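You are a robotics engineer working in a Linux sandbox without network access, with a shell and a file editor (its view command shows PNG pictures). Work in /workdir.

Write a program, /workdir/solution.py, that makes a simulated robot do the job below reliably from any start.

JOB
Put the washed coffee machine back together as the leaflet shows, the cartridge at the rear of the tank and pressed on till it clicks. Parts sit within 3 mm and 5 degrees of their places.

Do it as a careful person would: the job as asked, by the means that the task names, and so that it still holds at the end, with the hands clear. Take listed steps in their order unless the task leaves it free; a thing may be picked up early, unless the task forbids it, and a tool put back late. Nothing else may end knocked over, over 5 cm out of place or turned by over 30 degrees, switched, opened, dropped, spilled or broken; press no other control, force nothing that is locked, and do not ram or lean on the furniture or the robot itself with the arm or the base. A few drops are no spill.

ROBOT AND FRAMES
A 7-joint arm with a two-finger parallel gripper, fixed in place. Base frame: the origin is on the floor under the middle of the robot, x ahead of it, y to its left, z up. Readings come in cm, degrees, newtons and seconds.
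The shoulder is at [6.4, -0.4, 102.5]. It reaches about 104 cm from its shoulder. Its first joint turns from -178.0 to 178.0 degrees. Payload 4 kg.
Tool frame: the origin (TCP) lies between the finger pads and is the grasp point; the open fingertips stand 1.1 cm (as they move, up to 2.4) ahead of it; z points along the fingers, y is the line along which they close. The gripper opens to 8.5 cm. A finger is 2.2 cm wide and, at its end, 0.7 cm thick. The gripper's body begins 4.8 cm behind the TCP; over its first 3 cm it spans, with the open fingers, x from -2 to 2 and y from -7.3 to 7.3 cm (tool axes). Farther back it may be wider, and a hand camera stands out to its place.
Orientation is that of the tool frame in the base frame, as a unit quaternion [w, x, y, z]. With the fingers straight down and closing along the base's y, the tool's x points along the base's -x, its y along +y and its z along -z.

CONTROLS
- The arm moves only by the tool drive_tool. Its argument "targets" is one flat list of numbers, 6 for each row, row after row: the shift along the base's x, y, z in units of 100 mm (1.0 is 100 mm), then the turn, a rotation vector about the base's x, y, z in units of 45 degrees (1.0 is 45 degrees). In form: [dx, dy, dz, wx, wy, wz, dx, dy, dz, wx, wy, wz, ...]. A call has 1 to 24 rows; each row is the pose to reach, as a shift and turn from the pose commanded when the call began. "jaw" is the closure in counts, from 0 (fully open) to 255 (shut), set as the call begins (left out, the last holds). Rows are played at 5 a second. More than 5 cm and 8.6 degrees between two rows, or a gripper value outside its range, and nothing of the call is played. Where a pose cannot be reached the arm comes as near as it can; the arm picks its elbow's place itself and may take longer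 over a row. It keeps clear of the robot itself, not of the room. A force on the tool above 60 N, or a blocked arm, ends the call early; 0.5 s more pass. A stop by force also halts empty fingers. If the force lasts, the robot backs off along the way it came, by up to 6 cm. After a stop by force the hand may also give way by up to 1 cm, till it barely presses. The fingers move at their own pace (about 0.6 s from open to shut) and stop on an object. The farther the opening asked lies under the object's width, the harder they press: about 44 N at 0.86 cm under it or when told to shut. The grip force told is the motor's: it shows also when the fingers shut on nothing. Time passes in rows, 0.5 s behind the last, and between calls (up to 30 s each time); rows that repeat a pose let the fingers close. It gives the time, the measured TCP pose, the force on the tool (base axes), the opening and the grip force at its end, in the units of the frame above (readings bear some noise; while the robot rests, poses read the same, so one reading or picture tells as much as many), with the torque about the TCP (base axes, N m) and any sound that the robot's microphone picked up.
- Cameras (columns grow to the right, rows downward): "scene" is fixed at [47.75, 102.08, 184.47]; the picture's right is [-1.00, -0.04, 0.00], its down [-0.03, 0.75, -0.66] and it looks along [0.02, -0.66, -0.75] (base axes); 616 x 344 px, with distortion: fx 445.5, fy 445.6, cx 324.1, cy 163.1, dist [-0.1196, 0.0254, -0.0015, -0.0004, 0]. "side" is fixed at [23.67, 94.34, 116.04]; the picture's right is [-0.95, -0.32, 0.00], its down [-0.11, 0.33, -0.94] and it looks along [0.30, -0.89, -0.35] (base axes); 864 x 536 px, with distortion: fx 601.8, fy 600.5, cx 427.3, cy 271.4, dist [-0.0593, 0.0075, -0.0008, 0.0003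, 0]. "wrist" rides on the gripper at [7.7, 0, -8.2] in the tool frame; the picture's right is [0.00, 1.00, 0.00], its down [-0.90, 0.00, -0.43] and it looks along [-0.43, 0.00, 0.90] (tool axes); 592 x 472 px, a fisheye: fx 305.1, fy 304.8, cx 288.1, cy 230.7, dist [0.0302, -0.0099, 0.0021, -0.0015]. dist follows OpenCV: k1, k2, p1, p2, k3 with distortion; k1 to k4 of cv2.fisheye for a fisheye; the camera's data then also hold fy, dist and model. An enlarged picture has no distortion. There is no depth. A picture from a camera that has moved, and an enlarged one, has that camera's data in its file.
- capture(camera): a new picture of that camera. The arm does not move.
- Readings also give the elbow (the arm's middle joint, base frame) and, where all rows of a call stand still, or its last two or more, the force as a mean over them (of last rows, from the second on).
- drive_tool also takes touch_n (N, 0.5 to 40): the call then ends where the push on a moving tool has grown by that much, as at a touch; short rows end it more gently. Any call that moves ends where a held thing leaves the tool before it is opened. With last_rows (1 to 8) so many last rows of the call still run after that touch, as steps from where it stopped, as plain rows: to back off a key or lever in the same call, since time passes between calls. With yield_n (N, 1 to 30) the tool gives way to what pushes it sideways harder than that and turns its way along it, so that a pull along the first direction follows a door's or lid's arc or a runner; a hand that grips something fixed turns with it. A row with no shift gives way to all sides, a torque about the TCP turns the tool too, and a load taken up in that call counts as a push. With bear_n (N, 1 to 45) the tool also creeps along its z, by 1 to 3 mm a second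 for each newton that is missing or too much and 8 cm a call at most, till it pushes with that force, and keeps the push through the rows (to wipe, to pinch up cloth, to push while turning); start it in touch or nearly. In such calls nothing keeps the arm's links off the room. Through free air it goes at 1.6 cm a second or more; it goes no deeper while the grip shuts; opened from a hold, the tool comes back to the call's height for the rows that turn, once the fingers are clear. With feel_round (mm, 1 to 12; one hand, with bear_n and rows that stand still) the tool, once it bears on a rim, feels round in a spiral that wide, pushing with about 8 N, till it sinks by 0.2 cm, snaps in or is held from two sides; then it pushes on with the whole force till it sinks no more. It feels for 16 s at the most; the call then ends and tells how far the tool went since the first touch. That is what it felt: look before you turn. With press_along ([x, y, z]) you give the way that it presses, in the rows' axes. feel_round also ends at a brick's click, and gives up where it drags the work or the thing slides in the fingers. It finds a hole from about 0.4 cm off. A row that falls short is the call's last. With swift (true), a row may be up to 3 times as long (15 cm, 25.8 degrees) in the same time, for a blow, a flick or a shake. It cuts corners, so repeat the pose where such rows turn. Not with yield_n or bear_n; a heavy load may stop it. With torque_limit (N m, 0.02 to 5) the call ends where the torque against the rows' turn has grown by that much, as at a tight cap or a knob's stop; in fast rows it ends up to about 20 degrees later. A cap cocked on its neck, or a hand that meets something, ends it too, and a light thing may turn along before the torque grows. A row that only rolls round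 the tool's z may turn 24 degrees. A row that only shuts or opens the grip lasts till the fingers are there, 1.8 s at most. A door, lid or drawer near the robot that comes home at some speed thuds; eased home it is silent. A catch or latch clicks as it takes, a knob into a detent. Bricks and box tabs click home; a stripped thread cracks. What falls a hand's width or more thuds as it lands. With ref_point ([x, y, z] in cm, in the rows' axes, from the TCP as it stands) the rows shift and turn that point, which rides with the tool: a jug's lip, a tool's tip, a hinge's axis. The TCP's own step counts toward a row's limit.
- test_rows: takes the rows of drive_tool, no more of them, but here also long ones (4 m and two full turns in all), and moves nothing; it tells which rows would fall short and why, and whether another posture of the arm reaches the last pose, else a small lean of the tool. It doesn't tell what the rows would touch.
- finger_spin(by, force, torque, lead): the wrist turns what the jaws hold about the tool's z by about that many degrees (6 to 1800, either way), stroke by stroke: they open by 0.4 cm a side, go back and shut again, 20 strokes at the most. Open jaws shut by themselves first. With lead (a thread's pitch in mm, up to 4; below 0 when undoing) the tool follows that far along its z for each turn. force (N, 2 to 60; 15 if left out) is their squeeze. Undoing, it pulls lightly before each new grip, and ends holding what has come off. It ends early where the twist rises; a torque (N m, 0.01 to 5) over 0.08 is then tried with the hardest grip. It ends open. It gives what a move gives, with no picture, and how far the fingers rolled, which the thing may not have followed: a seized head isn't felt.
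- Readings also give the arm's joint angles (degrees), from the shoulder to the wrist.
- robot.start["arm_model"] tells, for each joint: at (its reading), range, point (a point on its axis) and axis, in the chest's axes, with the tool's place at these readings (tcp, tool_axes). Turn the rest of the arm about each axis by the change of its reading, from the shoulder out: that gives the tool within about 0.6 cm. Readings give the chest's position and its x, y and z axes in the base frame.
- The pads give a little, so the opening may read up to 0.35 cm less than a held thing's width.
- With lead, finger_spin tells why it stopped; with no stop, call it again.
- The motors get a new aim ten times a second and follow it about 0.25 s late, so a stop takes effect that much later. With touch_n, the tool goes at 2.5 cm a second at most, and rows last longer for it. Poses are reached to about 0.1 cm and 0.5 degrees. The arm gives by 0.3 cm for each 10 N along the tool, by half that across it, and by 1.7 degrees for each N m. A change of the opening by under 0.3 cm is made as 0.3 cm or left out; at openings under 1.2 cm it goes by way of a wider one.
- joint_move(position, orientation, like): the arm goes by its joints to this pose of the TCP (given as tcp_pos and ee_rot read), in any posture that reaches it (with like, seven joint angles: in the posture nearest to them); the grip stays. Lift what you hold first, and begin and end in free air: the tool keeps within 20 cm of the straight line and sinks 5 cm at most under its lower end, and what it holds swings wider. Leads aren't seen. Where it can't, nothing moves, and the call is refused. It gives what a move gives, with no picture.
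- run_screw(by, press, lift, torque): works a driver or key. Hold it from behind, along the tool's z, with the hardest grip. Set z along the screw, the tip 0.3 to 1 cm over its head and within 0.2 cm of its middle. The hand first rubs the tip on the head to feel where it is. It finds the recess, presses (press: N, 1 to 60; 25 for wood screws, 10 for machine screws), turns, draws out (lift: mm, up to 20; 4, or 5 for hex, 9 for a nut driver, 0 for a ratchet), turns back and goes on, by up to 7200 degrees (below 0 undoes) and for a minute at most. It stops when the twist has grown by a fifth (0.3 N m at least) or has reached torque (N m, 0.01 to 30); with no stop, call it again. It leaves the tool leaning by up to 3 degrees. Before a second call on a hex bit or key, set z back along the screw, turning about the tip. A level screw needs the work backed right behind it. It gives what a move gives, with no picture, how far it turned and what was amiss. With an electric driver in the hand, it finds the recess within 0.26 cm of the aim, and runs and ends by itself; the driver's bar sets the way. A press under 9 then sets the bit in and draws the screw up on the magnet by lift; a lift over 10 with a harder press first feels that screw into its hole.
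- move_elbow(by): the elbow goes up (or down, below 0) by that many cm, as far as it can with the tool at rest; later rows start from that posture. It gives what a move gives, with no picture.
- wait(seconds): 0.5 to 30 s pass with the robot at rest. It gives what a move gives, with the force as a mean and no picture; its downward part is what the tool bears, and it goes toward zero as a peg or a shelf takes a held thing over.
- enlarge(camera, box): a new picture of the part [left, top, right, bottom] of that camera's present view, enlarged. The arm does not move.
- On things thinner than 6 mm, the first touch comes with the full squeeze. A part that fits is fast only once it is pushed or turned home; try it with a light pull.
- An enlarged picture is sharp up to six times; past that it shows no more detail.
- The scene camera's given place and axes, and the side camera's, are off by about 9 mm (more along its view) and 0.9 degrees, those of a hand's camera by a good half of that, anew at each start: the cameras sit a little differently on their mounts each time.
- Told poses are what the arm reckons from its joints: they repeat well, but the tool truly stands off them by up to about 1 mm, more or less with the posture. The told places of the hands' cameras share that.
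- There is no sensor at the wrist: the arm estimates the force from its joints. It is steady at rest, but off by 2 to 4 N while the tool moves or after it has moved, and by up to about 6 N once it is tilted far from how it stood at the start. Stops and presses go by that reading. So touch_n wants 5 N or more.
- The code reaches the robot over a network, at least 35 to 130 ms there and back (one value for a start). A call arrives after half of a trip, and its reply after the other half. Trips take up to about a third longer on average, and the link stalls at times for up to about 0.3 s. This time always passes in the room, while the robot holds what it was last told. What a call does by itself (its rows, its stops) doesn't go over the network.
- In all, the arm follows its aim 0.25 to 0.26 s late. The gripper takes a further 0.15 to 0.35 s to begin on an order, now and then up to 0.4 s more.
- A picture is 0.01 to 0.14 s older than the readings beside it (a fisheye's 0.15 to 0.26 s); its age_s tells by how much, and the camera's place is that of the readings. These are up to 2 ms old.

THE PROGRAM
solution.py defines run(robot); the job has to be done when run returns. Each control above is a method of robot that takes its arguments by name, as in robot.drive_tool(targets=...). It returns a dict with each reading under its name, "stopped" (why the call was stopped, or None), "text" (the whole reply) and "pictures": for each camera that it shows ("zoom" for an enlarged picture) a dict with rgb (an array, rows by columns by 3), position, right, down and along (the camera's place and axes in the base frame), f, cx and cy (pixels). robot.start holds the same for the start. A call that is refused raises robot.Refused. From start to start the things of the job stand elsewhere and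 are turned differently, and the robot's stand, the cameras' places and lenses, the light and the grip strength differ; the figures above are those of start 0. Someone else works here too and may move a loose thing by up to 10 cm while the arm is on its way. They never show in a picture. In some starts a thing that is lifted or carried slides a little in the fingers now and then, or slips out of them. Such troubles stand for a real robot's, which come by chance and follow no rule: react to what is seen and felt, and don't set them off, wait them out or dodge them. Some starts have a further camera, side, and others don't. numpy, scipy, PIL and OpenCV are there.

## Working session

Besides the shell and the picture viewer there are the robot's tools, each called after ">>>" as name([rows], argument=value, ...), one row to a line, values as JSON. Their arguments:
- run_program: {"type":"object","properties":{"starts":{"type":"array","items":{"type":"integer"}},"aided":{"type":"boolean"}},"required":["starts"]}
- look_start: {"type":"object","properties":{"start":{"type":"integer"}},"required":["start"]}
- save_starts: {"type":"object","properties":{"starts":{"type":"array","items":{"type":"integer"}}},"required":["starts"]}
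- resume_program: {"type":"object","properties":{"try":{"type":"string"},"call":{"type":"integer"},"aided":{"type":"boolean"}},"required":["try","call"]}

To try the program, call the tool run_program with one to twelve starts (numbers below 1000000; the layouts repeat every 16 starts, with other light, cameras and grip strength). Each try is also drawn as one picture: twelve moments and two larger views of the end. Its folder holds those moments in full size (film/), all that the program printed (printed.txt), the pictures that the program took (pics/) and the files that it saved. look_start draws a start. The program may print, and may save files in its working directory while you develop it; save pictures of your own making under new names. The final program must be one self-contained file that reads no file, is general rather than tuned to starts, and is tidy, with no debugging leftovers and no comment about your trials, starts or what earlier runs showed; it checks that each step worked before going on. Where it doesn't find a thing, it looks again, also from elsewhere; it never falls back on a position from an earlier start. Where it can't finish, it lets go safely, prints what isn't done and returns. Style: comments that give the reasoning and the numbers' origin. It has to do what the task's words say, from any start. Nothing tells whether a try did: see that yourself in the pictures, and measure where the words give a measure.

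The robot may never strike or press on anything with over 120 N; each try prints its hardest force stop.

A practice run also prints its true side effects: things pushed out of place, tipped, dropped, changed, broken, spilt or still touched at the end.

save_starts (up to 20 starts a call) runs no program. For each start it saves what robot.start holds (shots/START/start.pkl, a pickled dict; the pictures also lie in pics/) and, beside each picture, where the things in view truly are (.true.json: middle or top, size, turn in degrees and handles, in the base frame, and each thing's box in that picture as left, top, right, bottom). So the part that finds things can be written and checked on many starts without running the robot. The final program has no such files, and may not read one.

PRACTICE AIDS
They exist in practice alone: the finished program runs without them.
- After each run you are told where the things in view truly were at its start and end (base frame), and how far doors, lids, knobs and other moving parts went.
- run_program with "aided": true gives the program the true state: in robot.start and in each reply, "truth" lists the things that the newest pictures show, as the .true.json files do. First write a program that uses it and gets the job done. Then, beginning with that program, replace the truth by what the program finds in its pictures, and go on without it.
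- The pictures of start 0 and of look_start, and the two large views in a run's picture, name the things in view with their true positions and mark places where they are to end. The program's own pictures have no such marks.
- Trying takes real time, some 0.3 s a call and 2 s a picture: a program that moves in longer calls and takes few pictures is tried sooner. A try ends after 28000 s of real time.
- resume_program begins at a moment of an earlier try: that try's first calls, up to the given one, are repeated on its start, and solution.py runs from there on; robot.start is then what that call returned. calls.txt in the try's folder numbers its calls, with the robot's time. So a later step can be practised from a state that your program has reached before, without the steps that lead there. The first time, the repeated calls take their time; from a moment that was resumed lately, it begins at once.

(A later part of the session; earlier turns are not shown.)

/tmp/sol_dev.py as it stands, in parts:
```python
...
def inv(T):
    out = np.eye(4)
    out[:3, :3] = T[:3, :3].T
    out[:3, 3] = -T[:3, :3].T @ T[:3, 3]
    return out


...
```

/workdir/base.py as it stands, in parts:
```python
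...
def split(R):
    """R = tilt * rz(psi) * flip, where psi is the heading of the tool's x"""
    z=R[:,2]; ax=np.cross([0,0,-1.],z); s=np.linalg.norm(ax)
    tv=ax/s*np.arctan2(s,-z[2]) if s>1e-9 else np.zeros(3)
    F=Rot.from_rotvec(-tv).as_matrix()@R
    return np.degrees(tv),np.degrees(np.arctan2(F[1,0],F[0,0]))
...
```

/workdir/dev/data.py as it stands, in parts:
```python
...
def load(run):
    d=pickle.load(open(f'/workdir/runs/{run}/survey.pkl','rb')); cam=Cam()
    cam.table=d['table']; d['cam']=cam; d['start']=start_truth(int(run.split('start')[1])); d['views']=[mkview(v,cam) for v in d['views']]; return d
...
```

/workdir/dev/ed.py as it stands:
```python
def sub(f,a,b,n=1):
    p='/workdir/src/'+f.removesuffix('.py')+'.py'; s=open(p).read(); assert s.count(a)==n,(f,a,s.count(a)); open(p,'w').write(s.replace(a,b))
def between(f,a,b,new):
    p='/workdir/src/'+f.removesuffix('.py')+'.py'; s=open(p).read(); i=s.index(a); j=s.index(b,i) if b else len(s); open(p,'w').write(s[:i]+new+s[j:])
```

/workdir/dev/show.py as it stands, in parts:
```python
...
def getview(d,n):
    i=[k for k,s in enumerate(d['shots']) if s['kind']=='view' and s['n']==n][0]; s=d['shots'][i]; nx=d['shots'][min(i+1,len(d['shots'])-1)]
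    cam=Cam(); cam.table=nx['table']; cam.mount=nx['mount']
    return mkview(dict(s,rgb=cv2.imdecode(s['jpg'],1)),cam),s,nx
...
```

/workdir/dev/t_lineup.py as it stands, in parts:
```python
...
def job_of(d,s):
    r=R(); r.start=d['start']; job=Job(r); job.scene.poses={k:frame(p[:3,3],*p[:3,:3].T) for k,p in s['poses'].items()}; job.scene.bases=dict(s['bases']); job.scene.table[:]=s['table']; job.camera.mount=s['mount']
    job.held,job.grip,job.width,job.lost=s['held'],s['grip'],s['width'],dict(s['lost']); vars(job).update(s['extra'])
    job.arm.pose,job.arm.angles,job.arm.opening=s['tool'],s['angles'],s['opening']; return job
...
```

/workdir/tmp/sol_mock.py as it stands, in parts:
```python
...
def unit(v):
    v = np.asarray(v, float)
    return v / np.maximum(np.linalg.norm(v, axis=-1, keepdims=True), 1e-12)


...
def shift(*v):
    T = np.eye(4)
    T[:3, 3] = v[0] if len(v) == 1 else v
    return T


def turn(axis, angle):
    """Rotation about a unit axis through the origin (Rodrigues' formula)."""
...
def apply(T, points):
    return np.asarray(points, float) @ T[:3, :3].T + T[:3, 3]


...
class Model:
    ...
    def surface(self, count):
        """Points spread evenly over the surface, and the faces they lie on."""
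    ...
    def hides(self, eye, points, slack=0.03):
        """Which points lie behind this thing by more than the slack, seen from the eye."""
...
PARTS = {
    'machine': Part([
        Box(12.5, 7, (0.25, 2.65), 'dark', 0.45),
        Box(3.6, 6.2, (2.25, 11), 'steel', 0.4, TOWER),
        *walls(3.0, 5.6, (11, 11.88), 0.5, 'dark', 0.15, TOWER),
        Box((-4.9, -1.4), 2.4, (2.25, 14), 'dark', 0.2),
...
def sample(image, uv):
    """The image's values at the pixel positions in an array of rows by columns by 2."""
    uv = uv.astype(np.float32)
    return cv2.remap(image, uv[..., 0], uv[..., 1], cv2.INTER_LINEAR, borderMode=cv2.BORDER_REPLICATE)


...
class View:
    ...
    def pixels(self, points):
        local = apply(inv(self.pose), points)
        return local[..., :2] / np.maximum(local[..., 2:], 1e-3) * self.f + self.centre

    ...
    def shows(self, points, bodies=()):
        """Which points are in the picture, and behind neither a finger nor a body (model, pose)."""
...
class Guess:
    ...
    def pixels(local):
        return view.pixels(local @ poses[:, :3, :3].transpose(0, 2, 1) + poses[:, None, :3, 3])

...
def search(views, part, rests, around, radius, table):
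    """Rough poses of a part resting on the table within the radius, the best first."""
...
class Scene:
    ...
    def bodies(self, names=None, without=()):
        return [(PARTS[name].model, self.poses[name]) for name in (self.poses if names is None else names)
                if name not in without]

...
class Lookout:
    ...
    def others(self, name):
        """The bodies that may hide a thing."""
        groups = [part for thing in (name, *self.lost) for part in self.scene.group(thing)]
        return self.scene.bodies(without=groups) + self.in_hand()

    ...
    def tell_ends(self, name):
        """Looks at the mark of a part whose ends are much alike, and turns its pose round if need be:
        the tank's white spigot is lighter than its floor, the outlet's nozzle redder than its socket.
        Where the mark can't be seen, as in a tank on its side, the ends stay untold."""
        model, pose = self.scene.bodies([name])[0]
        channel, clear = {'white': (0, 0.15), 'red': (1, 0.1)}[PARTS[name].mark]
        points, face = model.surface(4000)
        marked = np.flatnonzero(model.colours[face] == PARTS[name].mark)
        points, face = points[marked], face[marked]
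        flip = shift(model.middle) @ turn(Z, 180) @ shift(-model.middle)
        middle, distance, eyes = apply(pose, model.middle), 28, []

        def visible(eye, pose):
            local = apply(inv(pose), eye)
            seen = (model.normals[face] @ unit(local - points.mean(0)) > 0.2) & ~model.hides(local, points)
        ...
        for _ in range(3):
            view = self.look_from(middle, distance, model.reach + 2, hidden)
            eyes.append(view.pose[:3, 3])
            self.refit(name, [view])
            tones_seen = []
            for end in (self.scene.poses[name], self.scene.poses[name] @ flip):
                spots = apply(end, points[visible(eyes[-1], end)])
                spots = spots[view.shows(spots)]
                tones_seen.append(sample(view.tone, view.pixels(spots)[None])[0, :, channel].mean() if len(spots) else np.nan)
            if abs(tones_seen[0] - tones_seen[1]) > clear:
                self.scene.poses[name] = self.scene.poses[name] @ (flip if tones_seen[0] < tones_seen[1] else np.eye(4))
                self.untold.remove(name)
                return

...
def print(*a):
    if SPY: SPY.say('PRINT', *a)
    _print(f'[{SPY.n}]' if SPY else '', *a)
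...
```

View /workdir/tmp/a.png

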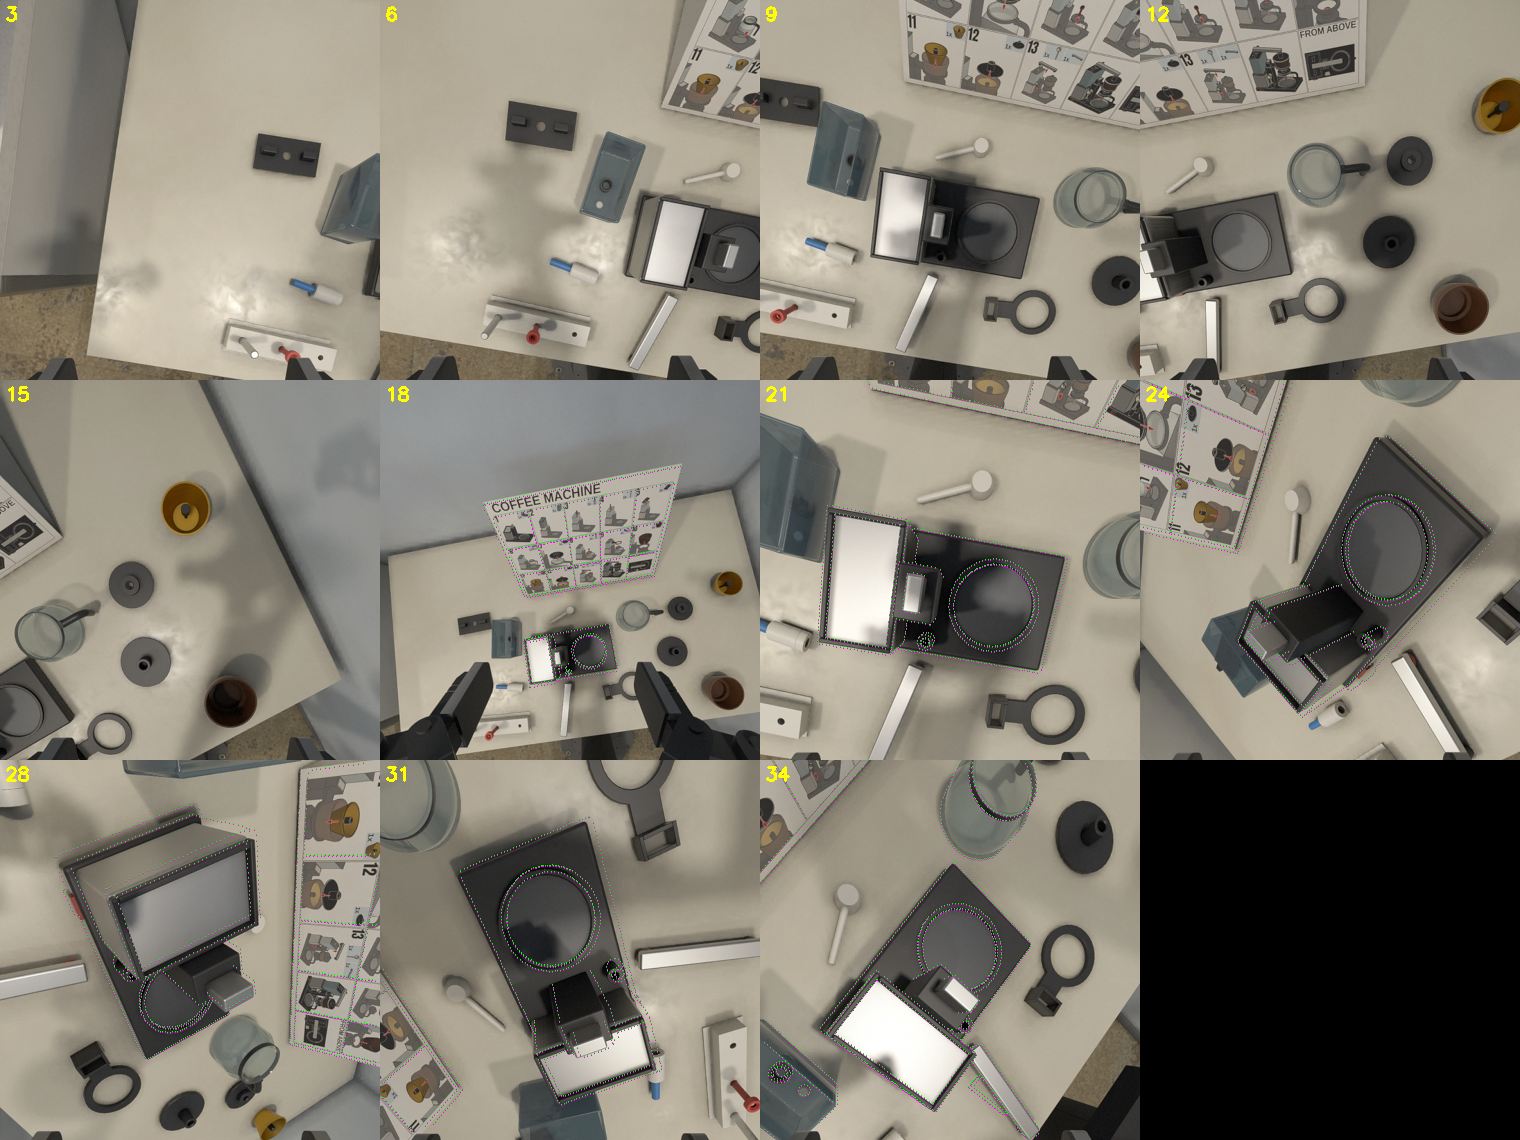

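```bash
cd /workdir/dev; python3 show.py 023_start1013 242 259 265 -c 3 -s 480; cat > t_ends.py <<'E'
from t_lineup import *
for run in sorted(glob.glob('/workdir/runs/01[67]_*')+glob.glob('/workdir/runs/02*')):
    if not os.path.exists(run+'/shots.pkl'): continue
    L=open(run+'/log.txt').read().split('\n'); d=None
    for i,l in enumerate(L):
        m=re.search(r'< tell_ends None (.*?): .*yaw (\S+)',l)
        if not m: continue
        d=d or pickle.load(open(run+'/shots.pkl','rb')); n=int(l[1:5]); name=m[1]
        v,s,nx=getview(d,n); job=job_of(d,nx); v.camera=job.camera
        if name not in job.scene.poses: continue
        model,pose=job.scene.bodies([name])[0]; flip=shift(model.middle)@turn(Z,180)@shift(-model.middle)
        if abs(float(m[2]))>90: pose=pose@flip
        points,face=model.surface(4000); mk=np.flatnonzero(model.colours[face]==PARTS[name].mark); points,face=points[mk],face[mk]; out=[]
        for end in (pose,pose@flip):
            local=apply(inv(end),v.pose[:3,3]); seen=(model.normals[face]@unit(local-points.mean(0))>0.2)&~model.hides(local,points)
            sp=apply(end,points[seen]); sp=sp[v.shows(sp,job.others(name))]
            out.append((len(sp),sample(v.tone,v.pixels(sp)[None])[0].mean(0) if len(sp) else None))
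        print(run[-13:],n,name,m[2],*out)
E
python3 t_ends.py | grep tank
```

```text
ns/016_start0 37 tank -0.5 (10, array([-0.27, -0.02,  0.03], dtype=float32)) (8, array([-0.73, -0.16,  0.15], dtype=float32))
ns/016_start1 39 tank -0.3 (10, array([-0.35, -0.03,  0.06], dtype=float32)) (8, array([-0.62, -0.16,  0.15], dtype=float32))
s/016_start13 37 tank 0.1 (9, array([-0.43, -0.03,  0.07], dtype=float32)) (8, array([-0.64, -0.15,  0.14], dtype=float32))
ns/016_start2 64 tank -0.1 (5, array([-0.11, -0.02,  0.05], dtype=float32)) (6, array([-0.56, -0.15,  0.13], dtype=float32))
ns/016_start3 39 tank 0.5 (9, array([-0.3 , -0.01,  0.05], dtype=float32)) (7, array([-0.65, -0.14,  0.14], dtype=float32))
ns/016_start4 37 tank -0.3 (10, array([-0.29, -0.02,  0.04], dtype=float32)) (9, array([-0.67, -0.17,  0.16], dtype=float32))
ns/016_start7 38 tank 0.1 (9, array([-0.35, -0.03,  0.05], dtype=float32)) (8, array([-0.63, -0.15,  0.14], dtype=float32))
ns/016_start9 41 tank 0.2 (10, array([-0.34, -0.02,  0.03], dtype=float32)) (9, array([-0.62, -0.15,  0.13], dtype=float32))
s/017_start10 37 tank 0.6 (8, array([-0.2 , -0.04,  0.05], dtype=float32)) (9, array([-0.4 , -0.15,  0.12], dtype=float32))
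s/017_start11 37 tank 0.3 (7, array([-0.29, -0.04,  0.08], dtype=float32)) (10, array([-0.65, -0.17,  0.18], dtype=float32))
s/017_start11 56 tank 0.5 (7, array([-0.27, -0.03,  0.07], dtype=float32)) (9, array([-0.65, -0.16,  0.16], dtype=float32))
s/017_start12 37 tank -0.1 (9, array([-0.3 , -0.01,  0.03], dtype=float32)) (8, array([-0.65, -0.15,  0.13], dtype=float32))
s/017_start12 57 tank 0.1 (9, array([-0.33, -0.01,  0.03], dtype=float32)) (7, array([-0.65, -0.15,  0.12], dtype=float32))
s/017_start15 37 tank 0.1 (9, array([-0.17, -0.01,  0.04], dtype=float32)) (8, array([-0.61, -0.15,  0.14], dtype=float32))
ns/017_start5 37 tank -0.1 (8, array([-0.25, -0.02,  0.05], dtype=float32)) (9, array([-0.58, -0.15,  0.14], dtype=float32))
ns/017_start6 38 tank 0.5 (8, array([-0.19, -0.03,  0.06], dtype=float32)) (9, array([-0.54, -0.17,  0.15], dtype=float32))
ns/017_start8 40 tank -0.2 (9, array([-0.15, -0.01,  0.04], dtype=float32)) (8, array([-0.76, -0.16,  0.15], dtype=float32))
021_start1000 40 tank -0.0 (9, array([-0.16, -0.01,  0.04], dtype=float32)) (8, array([-0.79, -0.15,  0.15], dtype=float32))
021_start1000 66 tank 0.4 (9, array([-0.15, -0.01,  0.04], dtype=float32)) (8, array([-0.8 , -0.16,  0.15], dtype=float32))
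021_start1001 37 tank 0.2 (8, array([-0.43, -0.03,  0.04], dtype=float32)) (9, array([-0.63, -0.15,  0.13], dtype=float32))
021_start1002 37 tank 0.7 (8, array([-0.31, -0.04,  0.06], dtype=float32)) (9, array([-0.5 , -0.15,  0.13], dtype=float32))
021_start1002 63 tank 0.1 (10, array([-0.37, -0.02,  0.04], dtype=float32)) (7, array([-0.6 , -0.16,  0.15], dtype=float32))
021_start1003 39 tank 0.3 (8, array([-0.26, -0.02,  0.04], dtype=float32)) (10, array([-0.64, -0.15,  0.13], dtype=float32))
021_start1005 38 tank 0.1 (9, array([-0.31, -0.01,  0.04], dtype=float32)) (8, array([-0.61, -0.15,  0.14], dtype=float32))
021_start1006 38 tank -0.2 (9, array([-0.39, -0.02,  0.03], dtype=float32)) (8, array([-0.65, -0.15,  0.14], dtype=float32))
021_start1007 39 tank -0.1 (9, array([-0.16, -0.01,  0.04], dtype=float32)) (7, array([-0.63, -0.15,  0.14], dtype=float32))
021_start1007 63 tank -0.3 (9, array([-0.16, -0.01,  0.04], dtype=float32)) (7, array([-0.64, -0.16,  0.14], dtype=float32))
021_start1008 38 tank -0.6 (10, array([-0.3 , -0.01,  0.03], dtype=float32)) (9, array([-0.71, -0.15,  0.14], dtype=float32))
021_start1008 61 tank 0.0 (10, array([-0.34, -0.02,  0.03], dtype=float32)) (9, array([-0.71, -0.15,  0.14], dtype=float32))
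021_start1010 83 tank -0.1 (7, array([-0.2 , -0.03,  0.05], dtype=float32)) (9, array([-0.55, -0.15,  0.11], dtype=float32))
021_start1010 103 tank 0.7 (9, array([-0.15, -0.01,  0.03], dtype=float32)) (8, array([-0.62, -0.16,  0.14], dtype=float32))
021_start1011 41 tank 0.3 (9, array([-0.33, -0.02,  0.05], dtype=float32)) (7, array([-0.64, -0.16,  0.15], dtype=float32))
021_start1011 65 tank 0.5 (9, array([-0.25, -0.04,  0.06], dtype=float32)) (9, array([-0.58, -0.15,  0.14], dtype=float32))
021_start1014 39 tank 0.5 (8, array([-0.19, -0.04,  0.06], dtype=float32)) (9, array([-0.55, -0.15,  0.15], dtype=float32))
022_start1016 41 tank -0.2 (9, array([-0.15, -0.01,  0.03], dtype=float32)) (8, array([-0.78, -0.15,  0.13], dtype=float32))
022_start1017 38 tank 0.1 (8, array([-0.43, -0.04,  0.08], dtype=float32)) (10, array([-0.61, -0.16,  0.16], dtype=float32))
022_start1018 37 tank 0.6 (8, array([-0.22, -0.04,  0.06], dtype=float32)) (9, array([-0.47, -0.14,  0.13], dtype=float32))
022_start1019 68 tank 0.3 (7, array([-0.25, -0.03,  0.06], dtype=float32)) (10, array([-0.62, -0.16,  0.15], dtype=float32))
022_start1020 37 tank -0.2 (9, array([-0.4 , -0.02,  0.05], dtype=float32)) (8, array([-0.68, -0.15,  0.14], dtype=float32))
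022_start1021 37 tank 0.2 (9, array([-0.37, -0.03,  0.05], dtype=float32)) (8, array([-0.6 , -0.16,  0.13], dtype=float32))
022_start1024 38 tank -0.5 (10, array([-0.27, -0.02,  0.03], dtype=float32)) (9, array([-0.72, -0.16,  0.14], dtype=float32))
022_start1025 69 tank -0.5 (10, array([-0.47, -0.04,  0.08], dtype=float32)) (8, array([-0.68, -0.17,  0.17], dtype=float32))
022_start1026 38 tank -0.3 (8, array([-0.29, -0.05,  0.07], dtype=float32)) (9, array([-0.58, -0.14,  0.13], dtype=float32))
022_start1028 37 tank -0.3 (10, array([-0.4 , -0.03,  0.05], dtype=float32)) (8, array([-0.74, -0.16,  0.15], dtype=float32))
023_start1009 82 tank -0.3 (10, array([-0.35, -0.04,  0.07], dtype=float32)) (7, array([-0.54, -0.17,  0.16], dtype=float32))
023_start1012 39 tank -0.3 (10, array([-0.31, -0.03,  0.05], dtype=float32)) (8, array([-0.63, -0.16,  0.15], dtype=float32))
023_start1012 56 tank -0.5 (10, array([-0.32, -0.03,  0.05], dtype=float32)) (8, array([-0.59, -0.16,  0.14], dtype=float32))
023_start1013 242 tank 0.0 (8, array([-0.25, -0.02,  0.05], dtype=float32)) (9, array([-0.59, -0.15,  0.13], dtype=float32))
023_start1013 259 tank 179.6 (9, array([-0.46, -0.03,  0.05], dtype=float32)) (9, array([-0.18, -0.15,  0.14], dtype=float32))
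023_start1015 41 tank 0.3 (9, array([-0.34, -0.03,  0.06], dtype=float32)) (8, array([-0.63, -0.15,  0.14], dtype=float32))
023_start1022 37 tank -0.2 (9, array([-0.43, -0.03,  0.04], dtype=float32)) (8, array([-0.62, -0.15,  0.12], dtype=float32))
023_start1023 39 tank 0.1 (9, array([-0.17, -0.01,  0.04], dtype=float32)) (7, array([-0.61, -0.16,  0.15], dtype=float32))
023_start1027 83 tank 0.5 (9, array([-0.34, -0.01,  0.05], dtype=float32)) (9, array([-0.65, -0.15,  0.15], dtype=float32))
023_start1027 116 tank 179.7 (0, None) (0, None)
023_start1027 148 tank 0.1 (9, array([-0.31, -0.02,  0.06], dtype=float32)) (8, array([-0.68, -0.16,  0.16], dtype=float32))
023_start1030 39 tank 0.6 (8, array([-0.19, -0.03,  0.07], dtype=float32)) (9, array([-0.53, -0.16,  0.15], dtype=float32))
023_start1034 37 tank 0.7 (9, array([-0.37, -0.04,  0.07], dtype=float32)) (9, array([-0.52, -0.15,  0.15], dtype=float32))
023_start1037 37 tank -0.1 (9, array([-0.35, -0.02,  0.04], dtype=float32)) (8, array([-0.63, -0.15,  0.12], dtype=float32))
```

View /workdir/tmp/a.png

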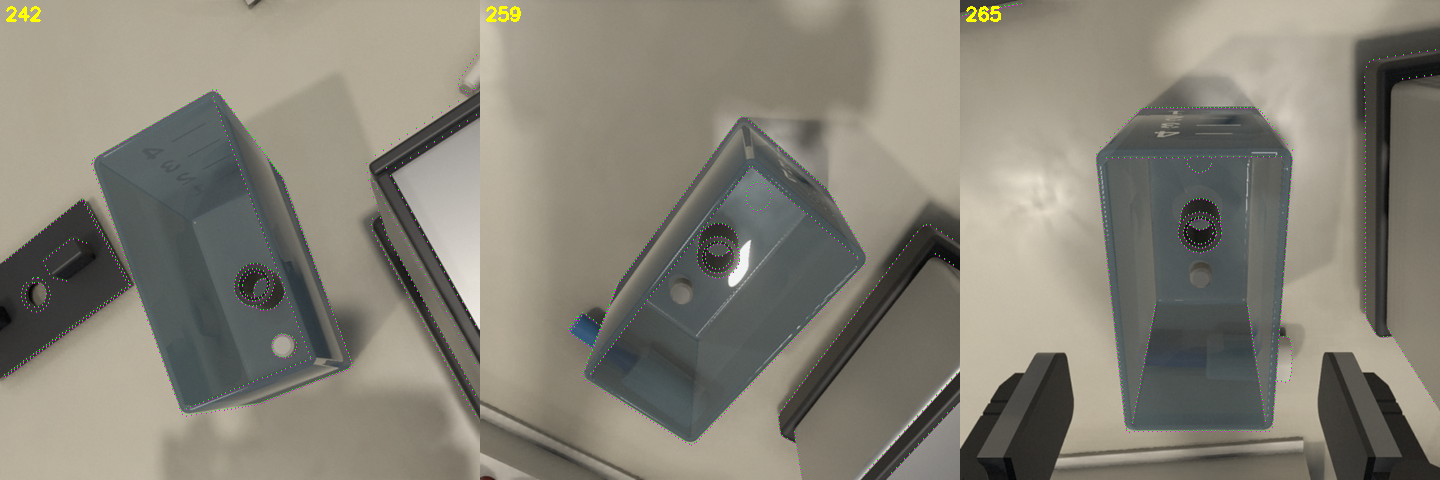

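```bash
cd /workdir/dev; python3 t_ends.py | grep outlet | sed 's/array//g; s/, dtype=float32//g' | cut -c1-120 | awk 'NR%3==0'; cat > /tmp/e6.py <<'E'
import sys; sys.path.insert(0,'/workdir/dev')
from ed import *
sub('g_look',"""        the tank's white spigot is lighter than its floor, the outlet's nozzle redder than its socket.
        Where the mark can't be seen, as in a tank on its side, the ends stay untold.\"\"\"
""","""        in light and shade alike, the tank's spigot is redder than its floor by 0.1 or more, and so is the
        outlet's nozzle than its socket. Where the mark can't be seen, as in a tank on its side, the ends
        stay untold.\"\"\"
""")
sub('g_look',"""        channel, clear = {'white': (0, 0.15), 'red': (1, 0.1)}[PARTS[name].mark]
""","")
sub('g_look',"[0, :, channel].mean()","[0, :, 1].mean()")
sub('g_look',"tones_seen[1]) > clear:","tones_seen[1]) > 0.07:")
E
python3 /tmp/e6.py; cd ..; W=190 ./lg 023_start1023 585 672 'view|travel|fit' | cut -c1-190
```

```text
s/016_start13 408 outlet arm -0.5 (48, ([-0.9 ,  0.57, -0.02])) (24, ([-1.32, -0.01,  0.02]))
ns/016_start4 493 outlet arm 0.5 (47, ([-1.09,  0.5 , -0.03])) (37, ([-1.43, -0.01,  0.02]))
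s/017_start12 513 outlet arm 0.2 (41, ([-1.18,  0.6 , -0.04])) (44, ([-1.35, -0.  ,  0.01]))
ns/017_start8 409 outlet arm -0.3 (49, ([-1.02,  0.51, -0.03])) (38, ([-1.44, -0.02,  0.03]))
022_start1016 782 outlet arm 0.3 (79, ([-0.79,  0.79, -0.03])) (79, ([-1.35, -0.05,  0.11]))
023_start1012 522 outlet arm 0.3 (47, ([-1.11,  0.54, -0.03])) (37, ([-1.31, -0.01,  0.02]))
023_start1027 683 outlet arm 0.3 (43, ([-1.14,  0.56, -0.02])) (41, ([-1.36,  0.  ,  0.01]))
023_start1037 478 outlet arm -0.8 (42, ([-1.08,  0.57, -0.05])) (37, ([-1.39, -0.  ,  0.01]))
[ 585 1197.5] . drive 3 {'touch_n': 12.0} [48.27 33.35 89.39] F [-0.1 1.1 2.3] w 5.25 q [ 45 39 1 80 12 62 -24] 
[ 587 1200.7] . drive 12 {'touch_n': 7.0} [48.65 32.87 85.99] F [-0.9 1. 1.2] w 5.25 q [ 44 42 1 82 12 58 -24] 
[ 589 1203.5] . drive 10 {'touch_n': 7.0} [49.07 32.49 83.44] F [-0.4 0.5 2.1] w 5.25 q [ 44 44 2 84 13 54 -25] 
[ 590 1205.7] . drive 5 {'jaw': 237} [49.07 32.49 83.47] F [-0.33 0.44 2.14] w 1.81 q [ 44 43 2 84 13 54 -25] 
[ 591 1208.2] . drive 7 {'touch_n': 20} [49.02 32.46 87.49] F [-1.2 1.6 0.9] w 1.81 q [ 44 40 1 82 12 59 -24] 
[ 592 1208.2] < take scoop: d[-0.09 0. 0.05] yaw -0.1 tilt 11.1/11; machine: d[-0.1 0.14 0.05] yaw 0.5 tilt 0.0/0 (2.8s)
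[ 592 1208.2] > put scoop
[ 592 1208.2] > next_step
[ 592 1208.2] < next_step block[0 c0.0] block[40f1.0 c1.2] machine[40 c2.5] grips [-0.07 0.04 6.72]a90w1.8/c0.0 [ 0. -0.39 3.82]a180w0.8/c2.5 (2.0s)
[ 593 1211.8] . joint 0 [50.05 31.42 87.64] F [0. 1.4 1.7] w 1.81 q [ 35 40 0 81 0 59 -11] 
[ 596 1213.0] . drive 1 {'touch_n': 12.0} [50.12 31.32 87.62] F [-0.9 2. 1.2] w 1.81 q [ 35 40 0 81 1 59 -11] 
[ 596 1213.0] > line_up scoop
[ 597 1213.0] < line_up None scoop: d[-0.05 0.01 0.02] yaw 0.3 tilt 0.4/0; machine: d[-0.1 0.14 0.05] yaw 0.5 tilt 0.0/0 (0.1s)
[ 598 1214.4] . drive 3 [49.94 31.37 87.61] F [-0.9 1.2 1.7] w 1.81 q [ 35 40 0 81 0 59 -11] 
[ 598 1214.4] > lower scoop
[ 599 1218.2] . drive 16 {'touch_n': 7.0} [50.06 31.32 84.01] F [-0.6 -0.1 1.8] w 1.81 q [ 35 43 0 83 0 54 -11] 
[ 600 1220.7] . drive 9 {'touch_n': 7.0} [50.07 31.33 83.6 ] F [-0.3 0.7 1.7] w 1.81 q [ 35 43 -1 83 0 54 -10] TOUCH@9
[ 600 1220.7] < lower 0 (0.0s)
[ 600 1220.7] > let_go
[ 601 1222.7] . drive 5 {'jaw': 96} [50.08 31.34 83.6 ] F [-0.3 0.73 1.59] w 5.37 q [ 35 43 -1 83 0 54 -10] 
[ 602 1225.1] . drive 9 [50.05 31.36 89.63] F [-0.7 0.8 1.9] w 5.37 q [ 35 39 -1 79 0 62 -10] 
[ 603 1225.1] <! put Trouble('the scoop is not where it was')
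[ 603 1225.1] PRINT Trying again: the scoop is not where it was.
[ 604 1227.4] . joint 0 [ 44.9 28.32 112.76] F [0.4 1. 1. ] w 5.37 q [35 15 -3 76 2 78 -8] 
[ 605 1229.4] . drive 5 {'jaw': 0} [ 44.89 28.34 112.66] F [0.27 0.76 1.26] w 8.51 q [35 15 -3 76 2 78 -8] 
[ 606 1230.2] . drive 1 {'touch_n': 12.0} [ 44.99 28.28 112.77] F [0. 0.8 2.7] w 8.51 q [34 15 -3 75 2 78 -7] 
[ 607 1230.2] > find_in_holder block
[ 607 1230.2] < find_in_holder False (0.0s)
[ 607 1230.2] > find block
[ 607 1230.2] < find True (0.6s)
[ 608 1232.3] . joint 0 [ 44.94 28.36 107.27] F [-0.3 0.7 2.4] w 8.51 q [37 15 0 85 2 69 -7] 
[ 609 1233.1] . drive 1 {'touch_n': 12.0} [ 44.92 28.35 107.41] F [-0.6 0.9 2.4] w 8.51 q [37 15 0 84 2 69 -7] 
[ 610 1233.1] > find_in_holder scoop
[ 610 1233.1] < find_in_holder False (0.1s)
[ 610 1233.1] > find scoop
[ 610 1233.1] < find False (0.9s)
[ 611 1237.1] . joint 0 [ 30.2 37. 102.42] F [1. 1.7 2.4] w 8.51 q [79 19 -2 99 38 70 -3] 
[ 612 1237.9] . drive 1 {'touch_n': 12.0} [ 30.23 36.99 102.42] F [1. 1.7 2.3] w 8.51 q [79 19 -2 99 38 70 -3] 
[ 614 1240.9] . joint 0 [34.18 21.1 96.92] F [-0.2 1.4 1.5] w 8.51 q [ 36 14 1 105 -2 65 -2] 
[ 615 1243.7] . joint 0 [ 44.89 11.35 102.32] F [0.7 0.2 1. ] w 8.51 q [ -9 10 1 112 -41 61 -2] 
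[ 616 1244.5] . drive 1 {'touch_n': 12.0} [ 44.79 11.31 102.36] F [0.9 0.7 1.5] w 8.51 q [ -9 10 1 112 -42 61 -1] 
[ 617 1244.5] > find_in_holder scoop
[ 617 1244.5] < find_in_holder False (0.3s)
[ 617 1244.5] > find scoop
[ 617 1244.5] < find False (4.1s)
[ 618 1252.0] . joint 0 [ 44.97 28.38 114.61] F [0.3 0.9 0.6] w 8.51 q [34 15 -3 72 2 82 -7] 
[ 619 1252.8] . drive 1 {'touch_n': 12.0} [ 44.99 28.35 114.59] F [ 0.5 1. -0.2] w 8.51 q [35 15 -3 72 2 82 -8] 
[ 621 1257.5] . joint 0 [ 43.39 30.88 114.43] F [0. 2.1 0.7] w 8.51 q [45 16 0 71 9 83 66] 
[ 622 1258.3] . drive 1 {'touch_n': 12.0} [ 43.31 30.96 114.44] F [-0.3 2. 0.9] w 8.51 q [45 16 0 71 9 83 66] 
[ 624 1266.6] . joint 0 [ 46.11 25.75 114.42] F [0. 0.1 2.4] w 8.51 q [ 30 14 2 74 -7 80 -79] 
[ 625 1267.4] . drive 1 {'touch_n': 12.0} [ 46.09 25.74 114.33] F [-0.6 0.2 2.9] w 8.51 q [ 30 14 2 75 -7 80 -79] 
[ 626 1267.4] > find scoop
[ 626 1267.4] < find True scoop: d[-0.65 -0.31 0.04] yaw -2.2 tilt 14.6/11 (63.4s)
[ 627 1305.5] . joint 0 [45.2 29.45 98.77] F [-0.6 1.3 1.2] w 8.51 q [40 20 -2 94 11 56 63] 
[ 628 1306.3] . drive 1 {'touch_n': 12.0} [45.17 29.55 98.65] F [-0.4 1.6 0.4] w 8.51 q [40 20 -3 94 11 55 64] 
[ 630 1314.7] . joint 0 [48.68 29.83 99.12] F [0.1 0.1 2.9] w 8.51 q [ 30 29 1 78 -10 71 -76] 
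[ 631 1315.4] . drive 1 {'touch_n': 12.0} [48.67 30. 99.14] F [-0.1 0.3 3.2] w 8.51 q [ 31 30 1 77 -10 71 -77] 
[ 632 1315.4] > find scoop
[ 632 1315.4] < find True scoop: d[-0.93 -0.41 0.04] yaw -3.5 tilt 18.7/11 (1.8s)
[ 632 1315.4] > take scoop
[ 632 1315.4] > next_step
[ 632 1315.4] < next_step t[12 c0.0] block[10 c0.0] block[40f1.0 c1.2] machine[40 c2.5] grips [-0.35 0. 6.78]a90w1.8/c0.0 [ 0. -0.39 3.82]a180w0.8/c2.5 (1.9s)
[ 633 1322.9] . joint 0 [49.3 33.94 91.33] F [-1. 0.4 0.9] w 8.51 q [ 43 44 0 66 10 78 -20] 
[ 634 1325.4] . drive 5 {'jaw': 171} [49.27 33.91 91.4 ] F [-0.92 0.75 0.6 ] w 2.85 q [ 43 44 0 66 10 78 -20] 
[ 637 1327.6] . drive 3 {'touch_n': 12.0} [49.21 34.06 89.18] F [-0.6 1.5 2.1] w 2.85 q [ 43 46 0 68 10 75 -21] 
[ 639 1330.9] . drive 12 {'touch_n': 7.0} [49.28 33.13 85.91] F [-1. 0.4 1.9] w 2.85 q [ 43 47 0 72 10 70 -21] 
[ 641 1333.6] . drive 10 {'touch_n': 7.0} [49.36 32.6 83.5 ] F [-0.1 1.1 2.2] w 2.85 q [ 42 48 0 75 11 64 -21] 
[ 642 1335.6] . drive 5 {'jaw': 237} [49.37 32.6 83.52] F [-0.05 1.02 2.44] w 1.81 q [ 42 48 0 75 11 64 -21] 
[ 643 1337.1] . drive 4 {'touch_n': 20} [49.37 32.65 84.76] F [-0.7 1.1 0.5] w 1.81 q [ 42 47 0 74 11 66 -21] 
[ 644 1337.1] < take scoop: d[-0.88 -0.34 0.21] yaw -2.9 tilt 17.4/11; machine: d[-0.1 0.14 0.05] yaw 0.5 tilt 0.0/0 (2.6s)
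[ 644 1337.1] > put scoop
[ 644 1337.1] > next_step
[ 644 1337.1] < next_step block[10 c0.0] block[40f1.0 c1.2] machine[40 c2.5] grips [-0.37 0.03 6.79]a90w1.8/c0.0 [ 0. -0.39 3.82]a180w0.8/c2.5 (1.8s)
[ 645 1341.0] . joint 0 [49.9 31.33 87.64] F [-0.2 1.4 1.2] w 1.81 q [ 36 34 0 93 3 43 -14] 
[ 648 1342.1] . drive 1 {'touch_n': 12.0} [49.98 31.25 87.59] F [-0.6 2.2 1.5] w 1.81 q [ 36 34 -1 93 3 43 -13] 
[ 648 1342.1] > line_up scoop
[ 649 1342.1] < line_up None scoop: d[-0.91 -0.28 -0.06] yaw 0.2 tilt 0.2/16; machine: d[-0.1 0.14 0.05] yaw 0.5 tilt 0.0/0 (0.1s)
[ 650 1343.9] . drive 5 [50.84 31.99 87.66] F [-1.7 1.6 0.3] w 1.81 q [ 36 35 0 91 3 44 -14] 
[ 650 1343.9] > line_up scoop
[ 651 1343.9] < line_up None scoop: d[-0.92 -0.3 -0.09] yaw 0.7 tilt 0.5/16; machine: d[-0.1 0.14 0.05] yaw 0.5 tilt 0.0/0 (0.1s)
[ 652 1345.3] . drive 3 [50.88 31.88 87.68] F [-0.6 0.5 0.7] w 1.81 q [ 37 36 0 91 4 44 -14] 
[ 652 1345.3] > lower scoop
[ 653 1348.0] . drive 16 {'touch_n': 7.0} [50.83 31.87 86.24] F [-1.3 2.1 1.1] w 1.81 q [ 36 37 0 92 3 42 -14] TOUCH@10
[ 654 1365.2] . drive 8 {'bear_n': 9, 'press_along': [0, 0, -1], 'feel_round': 4} [50.85 31.88 86.19] F [-0.84 0.95 8.99] w 1.81 q [ 36 36 0 92 4 41 -14] 
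[ 655 1382.0] . drive 8 {'bear_n': 9, 'press_along': [0, 0, -1], 'feel_round': 7} [50.95 32.51 86.2 ] F [-0.72 0.88 9.09] w 1.81 q [ 36 37 -1 91 4 42 -14] 
[ 655 1382.0] < lower 2.5552116059400873 (0.0s)
[ 656 1383.5] . drive 4 {'touch_n': 20} [50.95 31.75 87.17] F [-1.2 1.6 0.8] w 1.81 q [ 36 36 0 90 4 45 -14] 
[ 656 1383.5] <! put Trouble('the scoop stops 2.6 cm short')
[ 656 1383.5] PRINT Trying again: the scoop stops 2.6 cm short.
[ 657 1385.3] . joint 0 [48.25 30.49 99.94] F [-0.6 0.9 1.3] w 1.81 q [ 35 24 -2 86 3 60 -12] 
[ 658 1387.0] . joint 0 [ 45.87 28.88 112.71] F [-1.4 1.1 1.3] w 1.81 q [34 16 -3 73 2 79 -8] 
[ 659 1387.8] . drive 1 {'touch_n': 12.0} [ 45.86 29.02 112.7 ] F [-1.1 0.4 1.1] w 1.81 q [34 16 -3 74 2 78 -8] 
[ 660 1387.8] > find_in_holder block
[ 660 1387.8] < find_in_holder False (0.0s)
[ 660 1387.8] > find block
[ 660 1387.8] < find True (0.2s)
[ 660 1387.8] > put scoop
[ 660 1387.8] > next_step
[ 660 1387.8] < next_step block[10 c0.0] block[40f1.0 c1.2] machine[40 c2.5] grips [-0.36 0.06 6.79]a90w1.8/c0.0 [ 0. -0.39 3.82]a180w0.8/c2.5 (1.7s)
[ 661 1391.6] . joint 0 [ 48.49 30.98 100.14] F [-1. -0.8 2.8] w 1.81 q [ 37 24 0 85 2 60 -12] 
[ 662 1393.2] . joint 0 [51.27 32.68 87.65] F [-0.4 1.5 2.1] w 1.81 q [ 37 36 1 89 3 45 -15] 
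[ 665 1394.3] . drive 1 {'touch_n': 12.0} [51.27 32.68 87.63] F [-0.3 1.6 2. ] w 1.81 q [ 37 36 1 89 3 45 -15] 
[ 665 1394.3] > line_up scoop
[ 666 1394.3] < line_up None scoop: d[-0.91 -0.24 -0.11] yaw 0.6 tilt 0.2/17; machine: d[-0.1 0.14 0.05] yaw 0.5 tilt 0.0/0 (0.1s)
[ 667 1395.8] . drive 3 [51.36 32.56 87.67] F [1. 1.9 0.9] w 1.81 q [ 37 37 1 88 3 46 -15] 
[ 667 1395.8] > lower scoop
[ 668 1398.3] . drive 16 {'touch_n': 7.0} [51.23 32.63 86.21] F [-0.9 0.8 2.3] w 1.81 q [ 37 38 1 89 3 44 -15] TOUCH@10
[ 669 1415.5] . drive 8 {'bear_n': 9, 'press_along': [0, 0, -1], 'feel_round': 4} [51.26 32.59 86.16] F [-0.58 0.93 9.37] w 1.81 q [ 37 37 0 91 3 42 -15] 
[ 670 1432.3] . drive 8 {'bear_n': 9, 'press_along': [0, 0, -1], 'feel_round': 7} [51.33 33.28 86.19] F [-0.47 0.6 9.45] w 1.81 q [ 38 38 0 89 3 44 -16] 
[ 670 1432.3] < lower 2.554280837576428 (0.0s)
[ 671 1433.8] . drive 4 {'touch_n': 20} [51.36 32.51 87.1 ] F [-0.3 0.8 1.2] w 1.81 q [ 37 37 0 89 3 45 -15] 
[ 671 1433.8] <! put Trouble('the scoop stops 2.6 cm short')
[ 671 1433.8] PRINT Trying again: the scoop stops 2.6 cm short.
[ 672 1435.5] . joint 0 [48.75 31.22 99.93] F [-1.1 0.7 0.8] w 1.81 q [ 36 25 -1 84 3 61 -12] 
```

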